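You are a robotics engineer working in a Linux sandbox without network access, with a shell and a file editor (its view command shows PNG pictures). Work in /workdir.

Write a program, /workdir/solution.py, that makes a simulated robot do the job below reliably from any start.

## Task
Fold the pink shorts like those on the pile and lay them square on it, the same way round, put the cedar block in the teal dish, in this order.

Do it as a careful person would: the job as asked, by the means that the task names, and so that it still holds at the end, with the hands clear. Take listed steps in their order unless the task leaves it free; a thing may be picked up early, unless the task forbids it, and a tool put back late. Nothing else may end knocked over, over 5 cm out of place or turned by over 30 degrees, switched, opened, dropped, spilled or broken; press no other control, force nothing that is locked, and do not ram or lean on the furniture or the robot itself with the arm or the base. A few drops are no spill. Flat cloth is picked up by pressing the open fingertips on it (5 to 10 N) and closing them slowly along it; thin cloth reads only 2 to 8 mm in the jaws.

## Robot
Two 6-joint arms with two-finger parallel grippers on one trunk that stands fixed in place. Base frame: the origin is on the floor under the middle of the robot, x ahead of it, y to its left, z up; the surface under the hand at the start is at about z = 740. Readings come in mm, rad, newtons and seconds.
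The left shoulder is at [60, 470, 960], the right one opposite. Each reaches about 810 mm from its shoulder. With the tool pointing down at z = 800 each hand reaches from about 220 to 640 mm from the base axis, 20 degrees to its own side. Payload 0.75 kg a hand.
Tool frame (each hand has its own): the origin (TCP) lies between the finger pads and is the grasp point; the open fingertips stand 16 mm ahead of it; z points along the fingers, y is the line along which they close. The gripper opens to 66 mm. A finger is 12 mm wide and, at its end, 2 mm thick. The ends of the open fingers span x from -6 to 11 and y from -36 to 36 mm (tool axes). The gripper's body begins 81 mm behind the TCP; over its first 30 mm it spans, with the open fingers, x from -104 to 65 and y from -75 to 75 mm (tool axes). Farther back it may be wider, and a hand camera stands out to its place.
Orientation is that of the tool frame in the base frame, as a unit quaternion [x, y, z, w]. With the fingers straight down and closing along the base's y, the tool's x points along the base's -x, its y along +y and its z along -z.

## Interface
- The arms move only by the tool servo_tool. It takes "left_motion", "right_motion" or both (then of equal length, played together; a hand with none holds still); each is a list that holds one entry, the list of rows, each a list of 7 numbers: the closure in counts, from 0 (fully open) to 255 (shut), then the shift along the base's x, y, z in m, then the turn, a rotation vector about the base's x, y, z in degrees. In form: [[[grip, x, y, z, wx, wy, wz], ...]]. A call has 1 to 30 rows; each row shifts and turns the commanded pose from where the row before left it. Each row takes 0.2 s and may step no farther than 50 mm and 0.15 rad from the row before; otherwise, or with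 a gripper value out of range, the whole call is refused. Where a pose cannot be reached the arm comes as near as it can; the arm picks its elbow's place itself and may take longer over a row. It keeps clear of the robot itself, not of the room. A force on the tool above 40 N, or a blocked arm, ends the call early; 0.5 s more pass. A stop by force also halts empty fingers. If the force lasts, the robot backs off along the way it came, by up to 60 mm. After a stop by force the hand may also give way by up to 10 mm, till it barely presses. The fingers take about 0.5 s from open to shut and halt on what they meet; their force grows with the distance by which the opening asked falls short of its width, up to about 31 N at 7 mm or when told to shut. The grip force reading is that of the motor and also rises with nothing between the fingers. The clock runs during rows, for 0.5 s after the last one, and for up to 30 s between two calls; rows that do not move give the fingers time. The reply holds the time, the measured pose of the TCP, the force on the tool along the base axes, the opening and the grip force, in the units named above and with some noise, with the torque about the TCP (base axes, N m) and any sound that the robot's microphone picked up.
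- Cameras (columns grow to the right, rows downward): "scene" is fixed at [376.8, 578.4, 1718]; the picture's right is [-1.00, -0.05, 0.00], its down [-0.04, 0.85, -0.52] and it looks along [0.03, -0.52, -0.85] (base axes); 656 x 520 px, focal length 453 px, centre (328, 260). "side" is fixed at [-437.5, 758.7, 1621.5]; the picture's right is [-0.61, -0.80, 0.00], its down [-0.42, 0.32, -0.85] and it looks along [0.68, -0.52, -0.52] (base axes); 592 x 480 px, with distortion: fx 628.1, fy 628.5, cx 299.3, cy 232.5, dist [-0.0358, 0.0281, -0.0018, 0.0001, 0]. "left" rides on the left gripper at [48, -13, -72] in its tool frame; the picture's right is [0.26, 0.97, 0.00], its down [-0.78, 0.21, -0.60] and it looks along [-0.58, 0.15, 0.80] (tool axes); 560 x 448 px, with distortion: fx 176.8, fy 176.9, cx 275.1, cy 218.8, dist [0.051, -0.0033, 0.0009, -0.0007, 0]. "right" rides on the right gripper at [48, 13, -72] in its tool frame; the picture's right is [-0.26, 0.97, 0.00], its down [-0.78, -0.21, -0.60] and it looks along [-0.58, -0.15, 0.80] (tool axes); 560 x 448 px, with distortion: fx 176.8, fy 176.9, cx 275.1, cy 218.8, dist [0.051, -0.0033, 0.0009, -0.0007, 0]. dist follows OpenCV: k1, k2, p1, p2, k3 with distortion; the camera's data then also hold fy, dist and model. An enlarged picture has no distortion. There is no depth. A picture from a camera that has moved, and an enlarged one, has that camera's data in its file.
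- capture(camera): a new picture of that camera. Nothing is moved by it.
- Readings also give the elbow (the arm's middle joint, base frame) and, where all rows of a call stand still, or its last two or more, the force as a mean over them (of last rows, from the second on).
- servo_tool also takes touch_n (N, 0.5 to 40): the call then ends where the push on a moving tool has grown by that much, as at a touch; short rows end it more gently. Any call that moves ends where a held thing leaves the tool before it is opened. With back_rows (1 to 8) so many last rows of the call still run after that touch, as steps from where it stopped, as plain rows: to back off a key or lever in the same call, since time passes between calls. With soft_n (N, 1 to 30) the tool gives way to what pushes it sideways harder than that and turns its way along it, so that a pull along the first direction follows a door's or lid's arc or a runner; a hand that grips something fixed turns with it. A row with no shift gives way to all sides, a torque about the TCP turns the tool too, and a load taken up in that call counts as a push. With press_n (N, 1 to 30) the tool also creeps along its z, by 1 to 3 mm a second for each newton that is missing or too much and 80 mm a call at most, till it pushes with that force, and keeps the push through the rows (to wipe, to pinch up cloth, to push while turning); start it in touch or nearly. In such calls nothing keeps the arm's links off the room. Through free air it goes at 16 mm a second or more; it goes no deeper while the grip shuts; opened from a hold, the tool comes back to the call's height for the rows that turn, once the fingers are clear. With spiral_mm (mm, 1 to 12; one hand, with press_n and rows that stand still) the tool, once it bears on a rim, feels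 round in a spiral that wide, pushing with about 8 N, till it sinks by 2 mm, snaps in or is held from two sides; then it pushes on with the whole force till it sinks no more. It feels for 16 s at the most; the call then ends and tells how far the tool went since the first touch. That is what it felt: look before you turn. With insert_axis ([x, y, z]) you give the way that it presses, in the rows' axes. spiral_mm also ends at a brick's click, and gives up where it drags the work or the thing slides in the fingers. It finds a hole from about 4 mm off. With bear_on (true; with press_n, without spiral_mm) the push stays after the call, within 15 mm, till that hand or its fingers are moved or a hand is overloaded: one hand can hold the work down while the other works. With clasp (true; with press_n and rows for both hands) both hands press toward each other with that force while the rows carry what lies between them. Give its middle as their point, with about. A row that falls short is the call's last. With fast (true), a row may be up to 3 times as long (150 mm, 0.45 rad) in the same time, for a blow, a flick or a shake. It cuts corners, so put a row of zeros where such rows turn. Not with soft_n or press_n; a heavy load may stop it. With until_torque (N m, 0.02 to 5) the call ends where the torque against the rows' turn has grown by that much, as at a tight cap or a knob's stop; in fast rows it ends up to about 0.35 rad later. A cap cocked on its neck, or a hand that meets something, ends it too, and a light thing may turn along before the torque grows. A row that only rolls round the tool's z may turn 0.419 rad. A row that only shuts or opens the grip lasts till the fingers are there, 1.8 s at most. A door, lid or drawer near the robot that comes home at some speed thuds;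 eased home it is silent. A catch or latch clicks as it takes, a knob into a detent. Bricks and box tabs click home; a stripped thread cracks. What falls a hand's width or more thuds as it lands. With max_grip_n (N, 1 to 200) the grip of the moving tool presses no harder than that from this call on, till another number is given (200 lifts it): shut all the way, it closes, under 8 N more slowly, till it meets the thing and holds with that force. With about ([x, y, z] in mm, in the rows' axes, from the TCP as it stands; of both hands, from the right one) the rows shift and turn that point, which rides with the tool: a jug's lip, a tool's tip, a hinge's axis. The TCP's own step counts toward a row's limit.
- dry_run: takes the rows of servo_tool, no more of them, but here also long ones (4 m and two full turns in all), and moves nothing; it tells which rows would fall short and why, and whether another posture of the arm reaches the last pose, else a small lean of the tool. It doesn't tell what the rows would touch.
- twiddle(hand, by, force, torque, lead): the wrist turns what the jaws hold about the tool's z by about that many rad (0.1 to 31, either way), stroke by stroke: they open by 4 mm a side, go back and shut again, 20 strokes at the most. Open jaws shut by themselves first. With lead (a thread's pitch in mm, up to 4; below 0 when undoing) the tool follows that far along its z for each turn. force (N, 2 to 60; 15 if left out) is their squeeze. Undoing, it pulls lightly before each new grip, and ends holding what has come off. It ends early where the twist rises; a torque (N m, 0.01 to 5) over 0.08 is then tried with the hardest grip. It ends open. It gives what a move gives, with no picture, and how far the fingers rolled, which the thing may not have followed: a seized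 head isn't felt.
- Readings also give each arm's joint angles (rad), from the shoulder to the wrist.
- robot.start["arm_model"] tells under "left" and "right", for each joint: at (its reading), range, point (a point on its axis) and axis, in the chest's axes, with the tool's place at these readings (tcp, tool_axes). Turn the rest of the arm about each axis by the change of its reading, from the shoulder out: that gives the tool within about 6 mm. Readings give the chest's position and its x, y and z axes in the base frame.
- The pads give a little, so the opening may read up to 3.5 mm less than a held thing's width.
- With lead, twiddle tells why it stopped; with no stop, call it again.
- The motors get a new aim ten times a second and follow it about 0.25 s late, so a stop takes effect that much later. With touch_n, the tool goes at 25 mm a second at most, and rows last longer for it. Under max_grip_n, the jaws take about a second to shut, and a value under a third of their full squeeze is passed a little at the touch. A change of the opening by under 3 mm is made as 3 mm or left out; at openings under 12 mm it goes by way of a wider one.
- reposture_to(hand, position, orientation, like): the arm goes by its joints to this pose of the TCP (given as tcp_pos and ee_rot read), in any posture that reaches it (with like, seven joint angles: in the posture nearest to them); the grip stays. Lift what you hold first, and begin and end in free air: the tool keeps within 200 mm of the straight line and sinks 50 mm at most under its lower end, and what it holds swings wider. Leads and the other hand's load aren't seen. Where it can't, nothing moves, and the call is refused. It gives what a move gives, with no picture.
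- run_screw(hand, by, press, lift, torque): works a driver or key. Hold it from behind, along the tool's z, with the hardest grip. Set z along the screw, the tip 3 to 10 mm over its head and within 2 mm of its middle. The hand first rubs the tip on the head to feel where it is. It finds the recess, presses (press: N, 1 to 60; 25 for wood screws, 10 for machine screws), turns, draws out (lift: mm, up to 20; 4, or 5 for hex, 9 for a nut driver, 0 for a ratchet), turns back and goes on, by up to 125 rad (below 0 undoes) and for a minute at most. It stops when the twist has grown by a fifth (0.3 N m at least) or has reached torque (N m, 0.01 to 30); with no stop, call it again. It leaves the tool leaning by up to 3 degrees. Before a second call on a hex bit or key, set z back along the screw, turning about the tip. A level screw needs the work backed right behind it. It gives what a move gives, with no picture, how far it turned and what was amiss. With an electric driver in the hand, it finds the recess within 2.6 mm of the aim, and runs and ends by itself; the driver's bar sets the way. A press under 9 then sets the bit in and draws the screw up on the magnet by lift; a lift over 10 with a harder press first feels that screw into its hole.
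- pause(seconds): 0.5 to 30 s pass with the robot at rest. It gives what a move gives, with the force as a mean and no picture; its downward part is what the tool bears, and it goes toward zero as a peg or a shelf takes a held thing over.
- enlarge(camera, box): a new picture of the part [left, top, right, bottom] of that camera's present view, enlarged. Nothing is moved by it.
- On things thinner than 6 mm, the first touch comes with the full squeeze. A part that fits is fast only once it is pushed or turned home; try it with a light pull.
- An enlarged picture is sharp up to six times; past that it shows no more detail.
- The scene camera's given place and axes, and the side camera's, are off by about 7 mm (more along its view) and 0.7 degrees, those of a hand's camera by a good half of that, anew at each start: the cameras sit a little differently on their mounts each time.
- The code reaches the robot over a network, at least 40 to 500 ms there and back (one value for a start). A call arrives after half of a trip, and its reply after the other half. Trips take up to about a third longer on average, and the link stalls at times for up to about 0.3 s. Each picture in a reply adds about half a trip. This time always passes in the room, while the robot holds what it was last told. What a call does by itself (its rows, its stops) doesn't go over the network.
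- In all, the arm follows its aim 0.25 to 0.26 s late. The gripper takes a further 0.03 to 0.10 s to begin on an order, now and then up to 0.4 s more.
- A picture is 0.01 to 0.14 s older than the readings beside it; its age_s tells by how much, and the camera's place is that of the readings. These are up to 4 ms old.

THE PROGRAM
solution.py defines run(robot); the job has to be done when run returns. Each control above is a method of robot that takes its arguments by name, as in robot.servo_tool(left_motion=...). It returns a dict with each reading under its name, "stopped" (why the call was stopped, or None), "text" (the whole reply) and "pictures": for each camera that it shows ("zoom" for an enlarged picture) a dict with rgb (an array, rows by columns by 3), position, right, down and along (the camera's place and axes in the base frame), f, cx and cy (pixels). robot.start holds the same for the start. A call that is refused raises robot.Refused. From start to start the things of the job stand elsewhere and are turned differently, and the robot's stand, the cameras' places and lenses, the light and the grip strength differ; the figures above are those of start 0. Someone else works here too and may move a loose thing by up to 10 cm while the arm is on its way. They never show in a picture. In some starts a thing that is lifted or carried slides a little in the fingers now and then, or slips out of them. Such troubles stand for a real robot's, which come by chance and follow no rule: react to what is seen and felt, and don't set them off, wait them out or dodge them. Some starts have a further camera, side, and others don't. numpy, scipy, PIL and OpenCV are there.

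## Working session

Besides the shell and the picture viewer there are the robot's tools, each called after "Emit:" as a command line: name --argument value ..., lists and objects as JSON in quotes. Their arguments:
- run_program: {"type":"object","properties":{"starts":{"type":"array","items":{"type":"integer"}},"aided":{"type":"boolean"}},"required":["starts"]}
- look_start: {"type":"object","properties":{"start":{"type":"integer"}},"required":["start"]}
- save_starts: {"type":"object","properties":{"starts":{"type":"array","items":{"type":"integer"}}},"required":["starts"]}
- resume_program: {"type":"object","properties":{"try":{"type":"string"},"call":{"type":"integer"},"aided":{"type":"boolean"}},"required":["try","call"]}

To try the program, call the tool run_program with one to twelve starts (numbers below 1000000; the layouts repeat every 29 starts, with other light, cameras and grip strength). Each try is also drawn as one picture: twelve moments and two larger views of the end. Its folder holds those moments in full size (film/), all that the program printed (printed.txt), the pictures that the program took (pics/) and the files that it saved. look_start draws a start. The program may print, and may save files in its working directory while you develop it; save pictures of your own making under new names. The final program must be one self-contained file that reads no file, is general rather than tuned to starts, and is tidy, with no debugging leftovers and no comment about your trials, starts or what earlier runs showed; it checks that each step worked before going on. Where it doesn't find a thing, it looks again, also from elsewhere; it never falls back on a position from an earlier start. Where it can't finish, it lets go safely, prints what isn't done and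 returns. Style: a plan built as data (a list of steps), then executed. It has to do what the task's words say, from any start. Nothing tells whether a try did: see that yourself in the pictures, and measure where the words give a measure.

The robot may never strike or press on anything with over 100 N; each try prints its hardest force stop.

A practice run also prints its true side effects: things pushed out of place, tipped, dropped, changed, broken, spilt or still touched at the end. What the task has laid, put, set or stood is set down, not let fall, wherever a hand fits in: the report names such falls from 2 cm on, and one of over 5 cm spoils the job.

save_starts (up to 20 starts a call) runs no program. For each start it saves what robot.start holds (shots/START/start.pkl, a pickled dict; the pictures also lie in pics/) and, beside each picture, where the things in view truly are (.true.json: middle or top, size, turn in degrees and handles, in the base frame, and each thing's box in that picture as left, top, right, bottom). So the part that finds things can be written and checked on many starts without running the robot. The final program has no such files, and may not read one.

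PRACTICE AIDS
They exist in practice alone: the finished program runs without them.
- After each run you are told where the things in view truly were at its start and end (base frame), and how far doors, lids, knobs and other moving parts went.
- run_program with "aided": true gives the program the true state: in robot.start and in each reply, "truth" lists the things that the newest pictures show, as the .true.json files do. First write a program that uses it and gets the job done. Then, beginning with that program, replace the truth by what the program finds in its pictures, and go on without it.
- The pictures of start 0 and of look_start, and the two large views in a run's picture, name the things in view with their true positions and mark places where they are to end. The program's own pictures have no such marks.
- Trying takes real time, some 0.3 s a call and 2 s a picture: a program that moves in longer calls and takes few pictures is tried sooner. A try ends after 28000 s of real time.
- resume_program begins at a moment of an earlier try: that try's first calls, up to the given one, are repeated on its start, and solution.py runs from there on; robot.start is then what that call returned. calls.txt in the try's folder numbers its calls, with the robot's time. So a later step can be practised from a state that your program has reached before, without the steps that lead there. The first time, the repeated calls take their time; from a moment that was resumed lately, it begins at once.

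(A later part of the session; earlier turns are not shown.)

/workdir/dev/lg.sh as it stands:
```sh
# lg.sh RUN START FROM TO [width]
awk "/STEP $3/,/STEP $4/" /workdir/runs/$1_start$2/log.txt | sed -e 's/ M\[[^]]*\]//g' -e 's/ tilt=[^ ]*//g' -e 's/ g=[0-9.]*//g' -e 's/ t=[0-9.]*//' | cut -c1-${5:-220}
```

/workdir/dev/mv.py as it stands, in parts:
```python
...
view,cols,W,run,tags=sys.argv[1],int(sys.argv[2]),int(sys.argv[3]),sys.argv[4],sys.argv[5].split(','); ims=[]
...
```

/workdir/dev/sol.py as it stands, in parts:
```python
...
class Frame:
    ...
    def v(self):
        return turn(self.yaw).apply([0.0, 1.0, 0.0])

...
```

```bash
cd /workdir && bash dev/lg.sh 033 49 join_legs END 230 | head -26; python3 dev/mv.py right 3 530 033 26,31,34 49; cp dev/v.png /tmp/a.png; python3 dev/mv.py top 3 530 033 26,31,34 49; python3 -c "
from PIL import Image
a=Image.open('/tmp/a.png'); b=Image.open('/workdir/dev/v.png'); W=Image.new('RGB',(a.width,a.height+b.height)); W.paste(a,(0,0)); W.paste(b,(0,a.height)); W.save('/workdir/dev/v.png')"
```

```text
STEP join_legs W=63
 n: gaps [31.  29.5];
17 slide:563 l[258,207,858] e[0,2,6] F[1,-1,4] w=66.0 a[-0.5,-0.5,0.1] r[285,-112,850] e[-1,-3,-2] F[-5,-8,1] w=66.0 a[-1.0,-0.6,0.2] 
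18 press:425 l[257,207,762] e[0,2,7] F[2,-2,3] w=66.0 a[-0.5,-0.4,0.1] r[287,-110,760] e[1,-1,4] F[1,1,4] w=66.0 a[-0.6,-0.8,0.2] 
19 press:429 l[257,207,741] e[-1,3,7] F[0,2,6] w=65.8 a[-0.4,-0.4,0.1] r[288,-110,740] e[2,0,6] F[1,1,9] w=65.7 a[-0.2,-1.0,0.4] 
20 press:434 l[258,206,740] e[0,2,12] F[-5,6,22] w=65.2 a[-0.9,-0.5,-0.6] r[288,-109,740] e[2,0,10] F[-1,-3,15] w=65.4 a[0.1,-1.0,0.7] 
21 slide:567 l[267,159,740] e[5,4,12] F[-3,10,20] w=65.1 a[-1.5,-0.5,0.8] r[291,-67,739] e[9,-5,9] F[-3,-11,15] w=65.2 a[0.5,-0.7,-0.3] 
22 slide:568 l[265,164,771] e[-7,8,-7] F[0,-1,-6] w=66.0 a[0.6,0.9,0.3] r[287,-69,767] e[-5,-7,-13] F[1,0,-8] w=66.0 a[-1.8,0.7,0.2] 
STEP take_middle W=109
23 take_middle:612 l[539,145,887] e[-5,6,-5] F[-8,8,2] w=66.0 a[-0.1,1.2,-0.4] r[262,16,869] e[1,-4,-3] F[-8,-15,-1] w=66.0 a[-1.1,-0.8,0.1] 
 FIND JOINED [673.0,79.9,3.6,35.6,0.8,8.4,-6.8]  0.83 0.67 l[1.0,-0.4,-0.1,1.0,3.1,3.0]off[-4,5,13] r[-1.7,-0.2,1.1,-4.9,-3.8,4.6]off[-3,-1,6]
 slit 49.2 -16.0
27 press:425 l[620,77,759] e[-5,3,-2] F[-7,7,6] w=66.0 a[-0.1,0.6,-0.5] r[258,38,756] e[2,-3,1] F[0,1,4] w=66.0 a[-0.5,-0.6,-0.2] 
28 press:429 l[632,68,758] e[2,-3,21] F[-10,9,18] w=65.8 a[-0.9,-1.5,-1.0] r[256,40,737] e[1,-5,6] F[-6,-14,10] w=66.0 a[-0.8,-0.5,-0.4] 
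29 press:434 r[257,42,737] e[2,-2,13] F[-5,-13,18] w=66.0 a[-0.4,-0.6,-0.9] 
 SNAP pressed 31 [[190,-227,742],[161,309,743],[654,267,745],[673,-127,749]] [675,68,744] 756.0
32 pinch:448 l[634,68,758] e[4,-4,21] F[4,-5,12] w=6.5 a[-1.3,-1.7,-1.4] r[259,45,736] e[4,1,12] F[2,4,13] w=3.1 a[0.7,-0.9,-0.6] 
 SNAP shut 34 [[186,-193,750],[178,319,743],[666,237,746],[671,-107,752]] [676,86,750] 772.0
35 take_middle:628 l[627,81,760] e[-9,3,-22] F[16,-17,-7] w=5.7 a[1.0,1.8,-1.2] r[279,37,874] e[3,-7,-21] F[2,4,-6] w=3.1 a[-2.7,-0.0,-0.3] 
 n: retreat [-44  86];
 SNAP test 40 [[163,-105,754],[178,319,743],[663,239,745],[650,-100,754]] [667,95,749] 899.0
41 spread_legs:640 l[632,73,758] e[7,-1,24] F[-9,8,19] w=5.7 a[-1.0,-1.3,-1.1] 
42 spread_legs:641 l[630,68,758] e[5,-6,24] F[-5,6,16] w=64.6 a[-1.1,-1.9,-1.6] 
43 spread_legs:642 l[342,419,1021] e[2,-1,1] F[9,-2,3] w=66.0 a[-0.6,0.3,-0.0] 
44 spread_legs:644 r[256,77,742] e[2,-8,0] F[-7,-15,6] w=3.1 a[-1.0,-0.8,0.2] 
45 spread_legs:645 r[254,82,744] e[0,-2,2] F[4,9,7] w=65.8 a[-0.1,-0.5,0.0] 
```

View /workdir/dev/v.png

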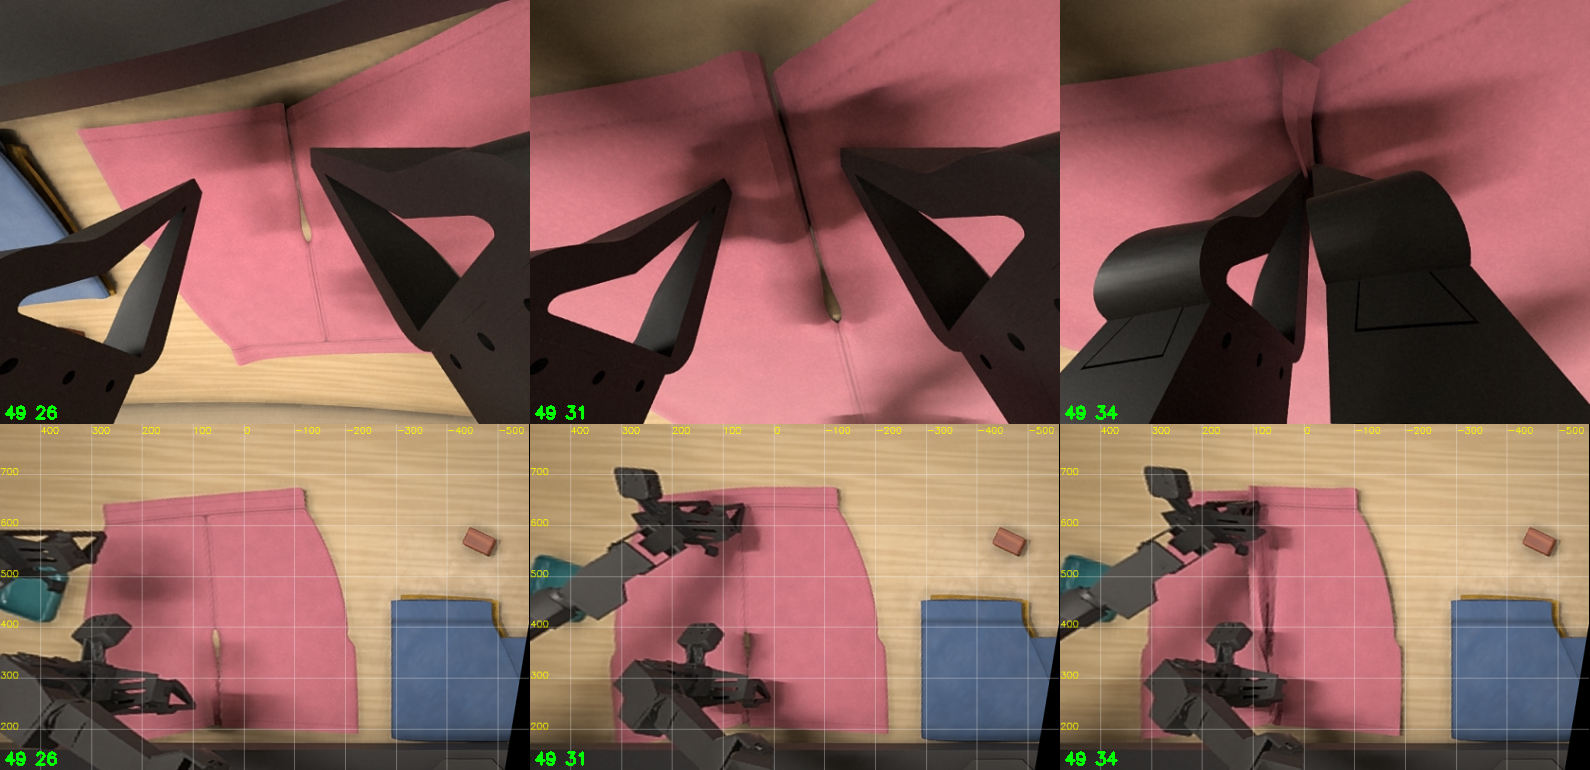

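```bash
cd /workdir/dev && wc -l p1.py p2.py p3.py && cat p1.py
```

```text
  113 p1.py
  390 p2.py
  572 p3.py
 1075 total
import re
from dataclasses import dataclass
from itertools import compress

import cv2
import numpy as np
from scipy.ndimage import map_coordinates
from scipy.optimize import least_squares
from scipy.spatial.transform import Rotation as Rot

TABLE = 740.0
UP = np.array([0.0, 0.0, 1.0])


def turn(degrees, axis=UP):
    return Rot.from_rotvec(np.radians(degrees) * np.asarray(axis))


def heading(vector):
    return float(np.degrees(np.arctan2(vector[1], vector[0])))


def at_height(point, z):
    return np.array([point[0], point[1], z], float)


@dataclass
class Frame:
    """A place on the table with its own axes: u leads away from the robot, v to the left."""
    x: float
    y: float
    yaw: float

    @property
    def u(self):
        return turn(self.yaw).apply([1.0, 0.0, 0.0])

    @property
    def v(self):
        return turn(self.yaw).apply([0.0, 1.0, 0.0])

    def at(self, u, v, z=TABLE):
        return np.array([self.x, self.y, z]) + np.multiply.outer(u, self.u) + np.multiply.outer(v, self.v)

    def local(self, point):
        return (np.asarray(point)[..., :2] - [self.x, self.y]) @ np.array([self.u[:2], self.v[:2]]).T


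# ---------------------------------------------------------------- pictures

# Hues are (log red/green, log blue/green), taken against that of the bare table.
WOOD_HUE = np.array([0.13, -0.27])
HUES = {"table": (0.0, 0.0), "pink": (0.35, 0.35), "blue": (-0.32, 0.47), "teal": (-0.62, 0.26),
        "cedar": (0.37, 0.0), "yellow": (0.12, -0.6), "robot": (-0.12, 0.25)}
LABEL = {name: index for index, name in enumerate(HUES)}


class Picture:
    """A picture with every pixel sorted by hue, and the camera that took it.

    A camera's error is a turn about the pivot (a rotation vector in degrees) and a shift in mm, in the base's axes.
    """

    def __init__(self, camera, data, error, pivot=None):
        self.camera = camera
        self.place = np.array(data["position"], float)
        self.pivot = self.place if pivot is None else pivot
        self.axes = np.array([data["right"], data["down"], data["along"]], float).T
        self.focus = np.array([data["f"], data.get("fy", data["f"])])
        self.centre = np.array([data["cx"], data["cy"]])
        self.lens = data.get("dist", [0.0] * 5)
        self.error = np.array(error, float)
        self.tones = np.log(cv2.GaussianBlur(data["rgb"].astype(np.float32), (0, 0), 0.8) + 8)
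        self.labels = self.sort_pixels()

    def pixels(self, points, error=None):
        error = self.error if error is None else error
        undone = (points - self.pivot - error[3:]) @ Rot.from_rotvec(error[:3], degrees=True).as_matrix()
        local = (undone + self.pivot - self.place) @ self.axes
        x, y = np.moveaxis(local[..., :2] / np.maximum(local[..., 2:], 1.0), -1, 0)
        k1, k2, p1, p2, k3 = self.lens
        r2 = np.minimum(x * x + y * y, 5.0)
        gain = 1 + r2 * (k1 + r2 * (k2 + r2 * k3))
        bent = [x * gain + 2 * p1 * x * y + p2 * (r2 + 2 * x * x), y * gain + p1 * (r2 + 2 * y * y) + 2 * p2 * x * y]
        return np.stack(bent, -1) * self.focus + self.centre

    @staticmethod
    def sample(image, pixels, outside):
        return map_coordinates(image, [pixels[..., 1], pixels[..., 0]], order=0, cval=outside)

    def labels_at(self, pixels):
        return self.sample(self.labels, pixels, LABEL["robot"])

    def sort_pixels(self):
        red, green, blue = np.moveaxis(self.tones, -1, 0)
        hue = np.stack([red - green, blue - green], -1)
        x, y = np.mgrid[200:800:8, -560:560:8]
        top = self.pixels(np.stack([x, y, np.full_like(x, TABLE)], -1).reshape(-1, 3))
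        seen = np.stack([self.sample(plane, top, np.nan) for plane in (hue[..., 0], hue[..., 1], green)], -1)
        wood = np.append(WOOD_HUE, np.log(170.0))
        for _ in range(3):
            like = (np.linalg.norm(seen[:, :2] - wood[:2], axis=1) < 0.15) & (seen[:, 2] > wood[2] - 0.6)
            if like.sum() > 50:
                wood = np.median(seen[like], axis=0)
        apart = np.linalg.norm(hue[..., None, :] - wood[:2] - np.array(list(HUES.values())), axis=-1)
        labels = apart.argmin(-1).astype(np.uint8)
        dim = np.isin(labels, (LABEL["table"], LABEL["yellow"])) & (green < wood[2] - 0.62)
        labels[dim | (np.max([red, green, blue], axis=0) < wood[2] - 1.35)] = LABEL["robot"]
        return labels


# ---------------------------------------------------------------- finding things
```

```bash
cd /workdir/dev && sed -n 1,420p p2.py
```

```text
@dataclass
class Shape:
    """An outline in a thing's own frame: its corners (u, v, height) run clockwise, its sides reach down to foot.

    Each bend is a function that gives the shift of the points for one unit of a further parameter.
    """
    colour: str
    corners: np.ndarray
    foot: float
    yaws: range
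    bends: tuple = ()
    usual: tuple = ()

    def __post_init__(self):
        self.corners = np.array(self.corners, float)
        self.top = TABLE + self.corners[:, 2].max()
        points, normals = [], []
        for a, b in zip(self.corners, np.roll(self.corners, -1, axis=0)):
            count = max(1, int(np.linalg.norm(b - a) / 5))
            points += [a + (b - a) * (i + 0.5) / count for i in range(count)]
            normals += [np.cross(UP, b - a) / np.hypot(*(b - a)[:2])] * count
        self.points, self.normals = np.array(points), np.array(normals)

    def place(self, pose, points):
        """Own points (u, v, height) in the base frame; pose is x, y, yaw and the amounts of the bends."""
        points = np.array(points, float)
        u, v = own = points.T[:2]
        for amount, bend in zip(pose[3:], self.bends):
            du, dv = bend(*own)
            u, v = u + amount * du, v + amount * dv
        return Frame(*pose[:3]).at(u, v) + np.multiply.outer(points.T[2], UP)

    def edges(self, pose, eye):
        """The points and normals of the silhouette as seen from eye."""
        points, normals = self.place(pose, self.points), turn(pose[2]).apply(self.normals)
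        facing = np.clip(((eye - points) * normals).sum(1) / 20, 0, 1)
        points[:, 2] += facing * (TABLE + self.foot - points[:, 2])
        return points, normals


def evidence(pictures, points, colour):
    """For each point: 1 where all cameras that see it show this colour, -1 where none does, 0 where it is hidden."""
    labels = np.array([picture.labels_at(picture.pixels(points)) for picture in pictures])
    views = (labels != LABEL["robot"]).sum(0)
    return ((2 * (labels == LABEL[colour]).sum(0) - views) / np.maximum(views, 1)).astype(np.float32)


def pink_extent(pictures, frame, us, vs, z):
    """The last of the vs up to which the strip over us is pink."""
    points = frame.at(*np.meshgrid(us, vs), z)
    return vs[np.cumsum(evidence(pictures, points, "pink").mean(1)).argmax()]


def find_slit(picture, frame):
    """How far to the left of the frame's origin a thin line runs through the cloth along u, or None."""
    us, vs = np.arange(-40.0, 41.0, 2.0), np.arange(-42.0, 43.0)
    best = (0.02, None)
    for slant in np.arange(-0.12, 0.13, 0.03):
        u, v = np.meshgrid(us, vs)
        pixels = picture.pixels(frame.at(u, v + slant * u, TABLE + 4)).astype(np.float32)
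        tones = cv2.remap(picture.tones, pixels[..., 0], pixels[..., 1], cv2.INTER_LINEAR)
        left, middle, right = tones[16:], tones[8:-8], tones[:-16]
        apart = np.linalg.norm(middle - (left + right) / 2, axis=-1) - np.linalg.norm(left - right, axis=-1) / 2
        score = np.median(apart, axis=1)
        if score.max() > best[0]:
            best = (score.max(), vs[8 + score.argmax()])
    note("slit", best[0] * 100, best[1] if best[1] is not None else 999)
    return best[1]


def rough_pose(shape, pictures, near=None):
    """The best match of the filled outline with the table seen from above, and its share of a full match."""
    size = np.linalg.norm(shape.corners[:, :2], axis=1).max()
    cell = 5.0 if size > 100 else 2.5
    x, y = np.mgrid[50:900:cell, -850:700:cell]
    seen = evidence(pictures, np.stack([x, y, np.full_like(x, shape.top)], -1), shape.colour)
    allowed = np.hypot(x - near[0], y - near[1]) < near[2] if near else x > 0
    half = int(size / cell) + 6
    bent = list(shape.usual) or [0.0] * len(shape.bends)
    best = (-2.0, None)
    for yaw in shape.yaws:
        corners = shape.place([0, 0, yaw, *bent], shape.corners)[:, 1::-1] / cell + half
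        inside = cv2.fillPoly(np.zeros((2 * half + 1,) * 2, np.float32), [corners.round().astype(np.int32)], 1)
        kernel = 2 * inside - cv2.dilate(inside, np.ones((9, 9)))
        match = cv2.filter2D(seen, -1, kernel / np.abs(kernel).sum(), borderType=cv2.BORDER_CONSTANT)
        index = np.unravel_index(np.where(allowed, match, -1).argmax(), match.shape)
        if match[index] > best[0]:
            best = (match[index], [x[index], y[index], yaw, *bent])
    return np.array(best[1]), best[0]


def edge_hits(picture, shape, pose, window):
    """For each point of the outline, the nearest pixel on its normal, within window mm, where the colour ends."""
    points, normals = shape.edges(pose, picture.place)
    origin = picture.pixels(points)
    along = picture.pixels(points + np.cross(normals, UP)) - origin
    out = along[:, ::-1] * [1, -1]
    out /= np.linalg.norm(out, axis=1, keepdims=True) + 1e-9
    outward = ((picture.pixels(points + normals) - origin) * out).sum(1)
    out *= np.sign(outward)[:, None]
    steps = np.arange(-70, 70, 0.5)
    labels = picture.labels_at(origin[:, None] + steps[:, None] * out[:, None])
    own, hidden = labels == LABEL[shape.colour], labels == LABEL["robot"]
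    ends = own[:, :-12] & own[:, 4:-8] & ~own[:, 5:-7] & ~own[:, 12:] & ~hidden[:, 12:]
    offsets = steps[4:-8] + 0.25
    away = np.where(ends, np.abs(offsets), np.inf)
    found = away.min(1) < np.maximum(window * np.abs(outward), 2.0)
    return found, (origin + offsets[away.argmin(1)][:, None] * out)[found], out[found], np.abs(outward)[found]


def fit_outline(shape, pose, pictures, doubts, windows):
    """Fit the pose and each camera's error to the edges. Returns the pose and the share of the outline that was met."""
    size, expected = len(pose), [picture.error.copy() for picture in pictures]
    spread = np.concatenate([np.repeat(doubt, 3) for doubt in doubts])
    state = np.concatenate([pose, np.zeros(len(spread))])
    loose = np.array([200.0, 200.0, 45.0] + [20.0] * len(shape.bends))
    for window in windows:
        hits = [edge_hits(picture, shape, state[:size], window) for picture in pictures]

        def misses(guess):
            parts = [(guess[:size] - pose) / loose, guess[size:] / spread]
            for i, (picture, (found, pixels, out, scale)) in enumerate(zip(pictures, hits)):
                points = shape.edges(guess[:size], picture.place)[0][found]
                error = expected[i] + guess[size + 6 * i:size + 6 * i + 6]
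                miss = ((picture.pixels(points, error) - pixels) * out).sum(1) / np.hypot(1.0, scale * window / 5)
                parts.append(0.4 * np.sign(miss) * np.sqrt(np.log1p(miss * miss)))
            return np.concatenate(parts)

        state = least_squares(misses, state, x_scale=np.concatenate([np.ones(size), spread]), max_nfev=12).x
        for i, picture in enumerate(pictures):
            picture.error = expected[i] + state[size + 6 * i:size + 6 * i + 6]
    return state[:size], np.any([hit[0] for hit in hits], axis=0).mean()


def raised(corners, height):
    return np.column_stack([corners, np.broadcast_to(height, len(corners))])


def rectangle(length, width, height):
    return raised(np.array([(-1, -1), (-1, 1), (1, 1), (1, -1)]) * [length / 2, width / 2], height)


# The shorts' frame has its origin in the middle of the waistband; the legs lie toward -u.
LENGTH = 480.0
LEFT_HALF = np.array([(0, 36), (0, 317), (172, 301), (192, 286), (220, 285), (262, 277), (325, 258), (398, 224),
                      (441, 199), (480, 197)], float) - [LENGTH, 0]
RIGHT_HALF = LEFT_HALF[::-1] * [1, -1]
CROTCH = np.array([(160, -20), (176, -16), (187, -9), (192, 0), (187, 9), (176, 16), (160, 20)], float) - [LENGTH, 0]
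FLAT = raised(np.vstack([LEFT_HALF, RIGHT_HALF, CROTCH]), 5)

SHORTS = Shape("pink", FLAT, 3, range(-30, 31, 3))
JOINED = Shape("pink", raised(np.vstack([LEFT_HALF, RIGHT_HALF]), 5), 3, range(-30, 31, 3), usual=(42, 0, 0, 0), bends=(
    lambda u, v: (-np.abs(v) / LENGTH, np.sign(v) * u / LENGTH),       # the halves swing in about the waistband
    lambda u, v: (0 * u, np.sign(v) * np.minimum(u / 192 + 1.5, 0)),   # the legs shear inward
    lambda u, v: (0 * u, (u / LENGTH) ** 2),                           # the whole is bowed sideways
    lambda u, v: (v / 317, 0 * u)))                                    # one half lies ahead of the other
HALVED = Shape("pink", raised(np.vstack([RIGHT_HALF[:-1], [(-LENGTH, -30), (0, 0)]]), 16), 3, range(-30, 31, 3),
               usual=(-7, -11, -26, -2), bends=(
    lambda u, v: (0 * u, (v > -35) * (1 + u / LENGTH)),                # the fold's edge at the waistband
    lambda u, v: (0 * u, (v > -35) * -u / LENGTH),                     # and at the hem
    lambda u, v: ((u / LENGTH + 0.5) * (1 + v / 250), 0 * u),          # the length along the fold
    lambda u, v: ((u / LENGTH + 0.5) * -v / 250, 0 * u)))              # and along the side seam
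PILE_SIZE, PILE_TOP = np.array([278.0, 317.0]), TABLE + 32
PILE = Shape("blue", [(-135, -120, 28), (-135, 152, 32), (134, 152, 32), (134, -36, 32), (95, -39, 30), (63, -58, 26),
                      (63, -135, 20), (50, -138, 20), (50, -151, 18), (-67, -137, 20)], 17, range(-30, 31, 3))
BLOCK = Shape("cedar", rectangle(55, 36, 22), 0, range(-90, 90, 6))
DISH = Shape("teal", rectangle(108, 108, 22), 12, range(-45, 45, 6))


# ---------------------------------------------------------------- arms

LEFT, RIGHT = HANDS = ("left", "right")
SHOULDER = {LEFT: np.array([60.0, 470.0, 960.0]), RIGHT: np.array([60.0, -470.0, 960.0])}
UPPER_ARM, FOREARM, WRIST_TO_TIP, TCP_TO_TIP, OPEN = 305.8, 300.0, 215.7, 16.0, 66.0


def attitude(yaw=0.0, lean=0.0):
    """Fingers down and closing across the heading yaw, their tips leaning toward it."""
    return turn(yaw) * turn(-lean, [0.0, 1.0, 0.0]) * Rot.from_quat([0, 1, 0, 0])


def room(hand, tip, tools):
    """How far, in mm or their like, the arm stays from its limits for each tool attitude (as matrices)."""
    def dot(a, b):
        return (a * b).sum(-1)

    along = tools[..., 2]
    wrist = tip - WRIST_TO_TIP * along - SHOULDER[hand]
    span, swing = np.linalg.norm(wrist, axis=-1), np.arctan2(wrist[..., 1], wrist[..., 0])
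    spread = np.clip((UPPER_ARM ** 2 + span ** 2 - FOREARM ** 2) / (2 * UPPER_ARM * span), -1, 1)
    drop = np.arccos(wrist[..., 2] / span) - np.arccos(spread)
    elbow = UPPER_ARM * np.stack([np.sin(drop) * np.cos(swing), np.sin(drop) * np.sin(swing), np.cos(drop)], -1)
    forearm = (wrist - elbow) / np.linalg.norm(wrist - elbow, axis=-1, keepdims=True)
    side = np.stack([-np.sin(swing), np.cos(swing), 0 * swing], -1)
    bend = np.arccos(np.clip(dot(forearm, along), -1, 1))
    twist = np.arctan2(dot(along, side), dot(along, np.cross(side, forearm)))
    hinge = np.cross(forearm, along)
    roll = np.arctan2(dot(np.cross(hinge, tools[..., 1]), along), dot(hinge, tools[..., 1]))
    return np.min([585 - span, (1.4 - drop) * 300, (2.1 - bend) * 200, (bend - 0.15) * 200,
                   (1.9 - np.abs(twist)) * 100, (2.9 - np.abs(roll)) * 100], axis=0)


def within_reach(hand, tip, tool, cheap, dear, ratio=3.0, limits=(60, 45)):
    """The attitude tool, turned as little as it takes to reach tip: rather about the axis cheap than about dear."""
    a, b = np.mgrid[-limits[0]:limits[0] + 1:2.0, -limits[1]:limits[1] + 1:1.5].reshape(2, -1)
    tools = Rot.from_rotvec(np.outer(b, dear), degrees=True) * Rot.from_rotvec(np.outer(a, cheap), degrees=True) * tool
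    return tools[np.argmin(np.hypot(a, ratio * b) + 10 * np.maximum(0, 8 - room(hand, tip, tools.as_matrix())))]


def reachable(hand, tip, tool):
    return tip, within_reach(hand, tip, tool, np.array([1.0, 0, 0]), np.array([0, 1.0, 0]), ratio=1.0)


class Arms:
    """Moves the fingertips. A waypoint maps hands to (tip, attitude) or (tip, attitude, opening)."""

    def __init__(self, robot):
        self.robot, self.reading = robot, robot.start
        self.skew = {hand: Rot.identity() for hand in HANDS}    # true attitude = skew * read attitude
        self.offset = {hand: np.zeros(3) for hand in HANDS}     # true tip = read tip + offset
        self.opening = {hand: OPEN for hand in HANDS}
        self.sent = {hand: self.read(hand) for hand in HANDS}

    def read(self, hand):
        tool = Rot.from_quat(self.reading[hand + "_ee_rot"])
        return self.reading[hand + "_tcp_pos"] + tool.apply(TCP_TO_TIP * UP), tool

    def tip(self, hand):
        return self.read(hand)[0] + self.offset[hand]

    def aim(self, hand):
        return self.sent[hand][0] + self.offset[hand], self.skew[hand] * self.sent[hand][1]

    def width(self, hand):
        return self.reading[hand + "_grip_width"]

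    def shifted(self, hands, shift):
        return {hand: (self.aim(hand)[0] + shift, self.aim(hand)[1]) for hand in hands}

    def lifted(self, hands, shift):
        return {hand: reachable(hand, *point) for hand, point in self.shifted(hands, shift).items()}

    def holding(self, hands, least=1.0):
        return all(self.width(hand) > least for hand in hands)

    def states(self, way, step):
        """The commanded tip, attitude and opening of each hand, row by row."""
        now = {hand: (*self.sent[hand], self.opening[hand]) for hand in HANDS if any(hand in point for point in way)}
        for point in way:
            goal = dict(now)
            for hand, (tip, tool, *opening) in point.items():
                goal[hand] = (tip - self.offset[hand], self.skew[hand].inv() * tool, (*opening, now[hand][2])[0])
            turns = {hand: (goal[hand][1] * now[hand][1].inv()).as_rotvec() for hand in now}
            count = int(np.ceil(max(1, *(np.linalg.norm(goal[hand][0] - now[hand][0]) / step for hand in now),
                                    *(np.linalg.norm(turns[hand]) / 0.14 for hand in now))))
            for share in np.arange(1, count + 1) / count:
                yield {hand: (tip + share * (goal[hand][0] - tip), Rot.from_rotvec(share * turns[hand]) * tool,
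                              opening + share * (goal[hand][2] - opening)) for hand, (tip, tool, opening) in now.items()}
            now = goal

    def rows(self, states):
        """The arguments of servo_tool that lead through these states."""
        rows = {hand: [] for hand in states[0]}
        for state in states:
            for hand, (tip, tool, opening) in state.items():
                last_tip, last_tool = self.sent[hand]
                shift = tip - last_tip - tool.apply(TCP_TO_TIP * UP) + last_tool.apply(TCP_TO_TIP * UP)
                rows[hand].append([float(np.clip(255 * (1 - opening / OPEN), 0, 255)), *(shift / 1000).tolist(),
                                   *(tool * last_tool.inv()).as_rotvec(degrees=True).tolist()])
                self.sent[hand] = (tip, tool)
        return {hand + "_motion": [rows[hand]] for hand in rows}

    def move(self, *way, step=46.0, **options):
        """Go through the waypoints. Returns whether the hands got to the last one."""
        states = list(self.states(way, step))
        while states:
            self.reading = self.robot.servo_tool(**self.rows(states[:30]), **options)
            short = re.findall(r"(left|right) hand out of reach.*?row (\d+).*?short by ([\d.]+)", self.reading["text"])
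            done = int(short[0][1]) if short else min(30, len(states))
            for hand, (tip, tool, opening) in states[done - 1].items():
                self.sent[hand], self.opening[hand] = (tip, tool), opening
            stuck = states[0] if self.reading["stopped"] else [hand for hand, _, gap in short if float(gap) > 12]
            if stuck:
                self.sent.update({hand: self.read(hand) for hand in stuck})
                return False
            states = states[done:]
        return True

    def untwist(self):
        """Bring both arms back into the posture in which they started."""
        start = self.robot.start
        for hand in HANDS:
            self.reading = self.robot.reposture_to(hand=hand, position=start[hand + "_tcp_pos"], orientation=start[hand + "_ee_rot"],
                                                   like=start[hand + "_joint angles"])
            self.sent[hand] = self.read(hand)

    def grip(self, hands, opening, **options):
        return self.move({hand: (*self.aim(hand), opening) for hand in hands}, **options)

    def settle(self, point):
        """Take out most of what the soft joints trail sideways behind this waypoint; returns it so corrected."""
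        return {hand: (tip + 0.8 * (tip - self.tip(hand)) * [1, 1, 0], *rest) for hand, (tip, *rest) in point.items()}

    def press(self, spots, depth):
        """Come down on the spots (waypoints for the fingertips) till the soft joints have given way by depth."""
        def above(point, height):
            return {hand: (tip + (height + heel(tool)) * UP, tool, *rest) for hand, (tip, tool, *rest) in point.items()}

        def heel(tool):
            return max(tool.apply([-11.0, 0.0, 0.0])[2], tool.apply([6.0, 0.0, 0.0])[2])

        if not self.move(above(spots, 50), above(spots, 12)):
            return False
        depths = {hand: depth + np.clip(self.tip(hand)[2] - self.aim(hand)[0][2] - 4, 0, 6) for hand in spots}
        spots = self.settle(spots)
        self.move(above(spots, 3), above(spots, -depth / 2), above(spots, -depth))
        for _ in range(3):
            lacks = {hand: depths[hand] + self.aim(hand)[0][2] - self.tip(hand)[2] for hand in spots}
            if max(lacks.values()) < 1.5:
                break
            self.move({hand: self.shifted([hand], -min(lack + 1, 7) * UP)[hand] for hand, lack in lacks.items() if lack > 0})
        return all(self.tip(hand)[2] < spots[hand][0][2] + 22 for hand in spots)

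    def pinch(self, spots, depth, first=OPEN):
        """Gather flat cloth between the fingers; a part stroke to the opening first deepens the catch."""
        if not self.press(spots, depth):
            return False
        note("snap", "pressed")
        if first < OPEN:
            down, up = self.shifted(spots, 0), self.shifted(spots, 40 * UP)
            self.grip(spots, first)
            self.move(up, step=25)
            self.move({hand: (*up[hand], OPEN) for hand in spots})
            self.move(down, step=15)
        self.grip(spots, 0.0, max_grip_n=28)
        note("snap", "shut")
        return True


class Eyes:
    """Finds things. The first survey learns each camera's error; each later one tells where the fingertips truly are."""

    def __init__(self, robot, arms):
        self.robot, self.arms = robot, arms
        self.fixed = [camera for camera in ("scene", "side") if camera in robot.start["pictures"]]
        self.errors, self.pictures = {}, []

    def look(self, hands):
        return [Picture(camera, self.robot.capture(camera=camera)["pictures"][camera], self.errors.get(camera, np.zeros(6)),
                        self.arms.read(camera)[0] if camera in HANDS else None) for camera in (*hands, *self.fixed)]

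    def calibrate(self, shape):
        pictures = self.look(HANDS)
        doubts = [(3.0, 5.0) if picture.camera in HANDS else (0.5, 5.0) for picture in pictures]
        pose, share = fit_outline(shape, rough_pose(shape, pictures)[0], pictures, doubts, (45, 30, 18, 10, 7))
        if share < 0.7:
            return None
        for picture in pictures:
            self.errors[picture.camera] = picture.error
        self.correct_hands(pictures)
        return pose

    def correct_hands(self, pictures):
        for picture in pictures:
            if picture.camera in HANDS:
                self.arms.skew[picture.camera] = Rot.from_rotvec(picture.error[:3], degrees=True)
                self.arms.offset[picture.camera] = picture.error[3:] * [1, 1, 0]

    def find(self, shape, pictures, near=None, least=0.5):
        """The pose of the shape in these pictures, or None."""
        pose, match = rough_pose(shape, pictures, near)
        doubts = [(1.0, 4.0) if picture.camera in HANDS else (0.1, 1.0) for picture in pictures]
        windows = (40, 25, 14, 8) if shape.colour == "pink" else (20, 12, 7)
        pose, share = fit_outline(shape, pose, pictures, doubts, windows)
        note("find", shape, pose, match, share, pictures)
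        return pose if match > 0.2 and share >= least else None

    def sight(self, shape, hands, near=None, least=0.5):
        """Find the shape, and learn from it where these hands truly are in their present posture."""
        self.pictures = self.look(hands)
        pose = self.find(shape, self.pictures, near, least)
        if pose is not None:
            self.correct_hands(self.pictures)
        return pose


def note(*args):
    pass
```

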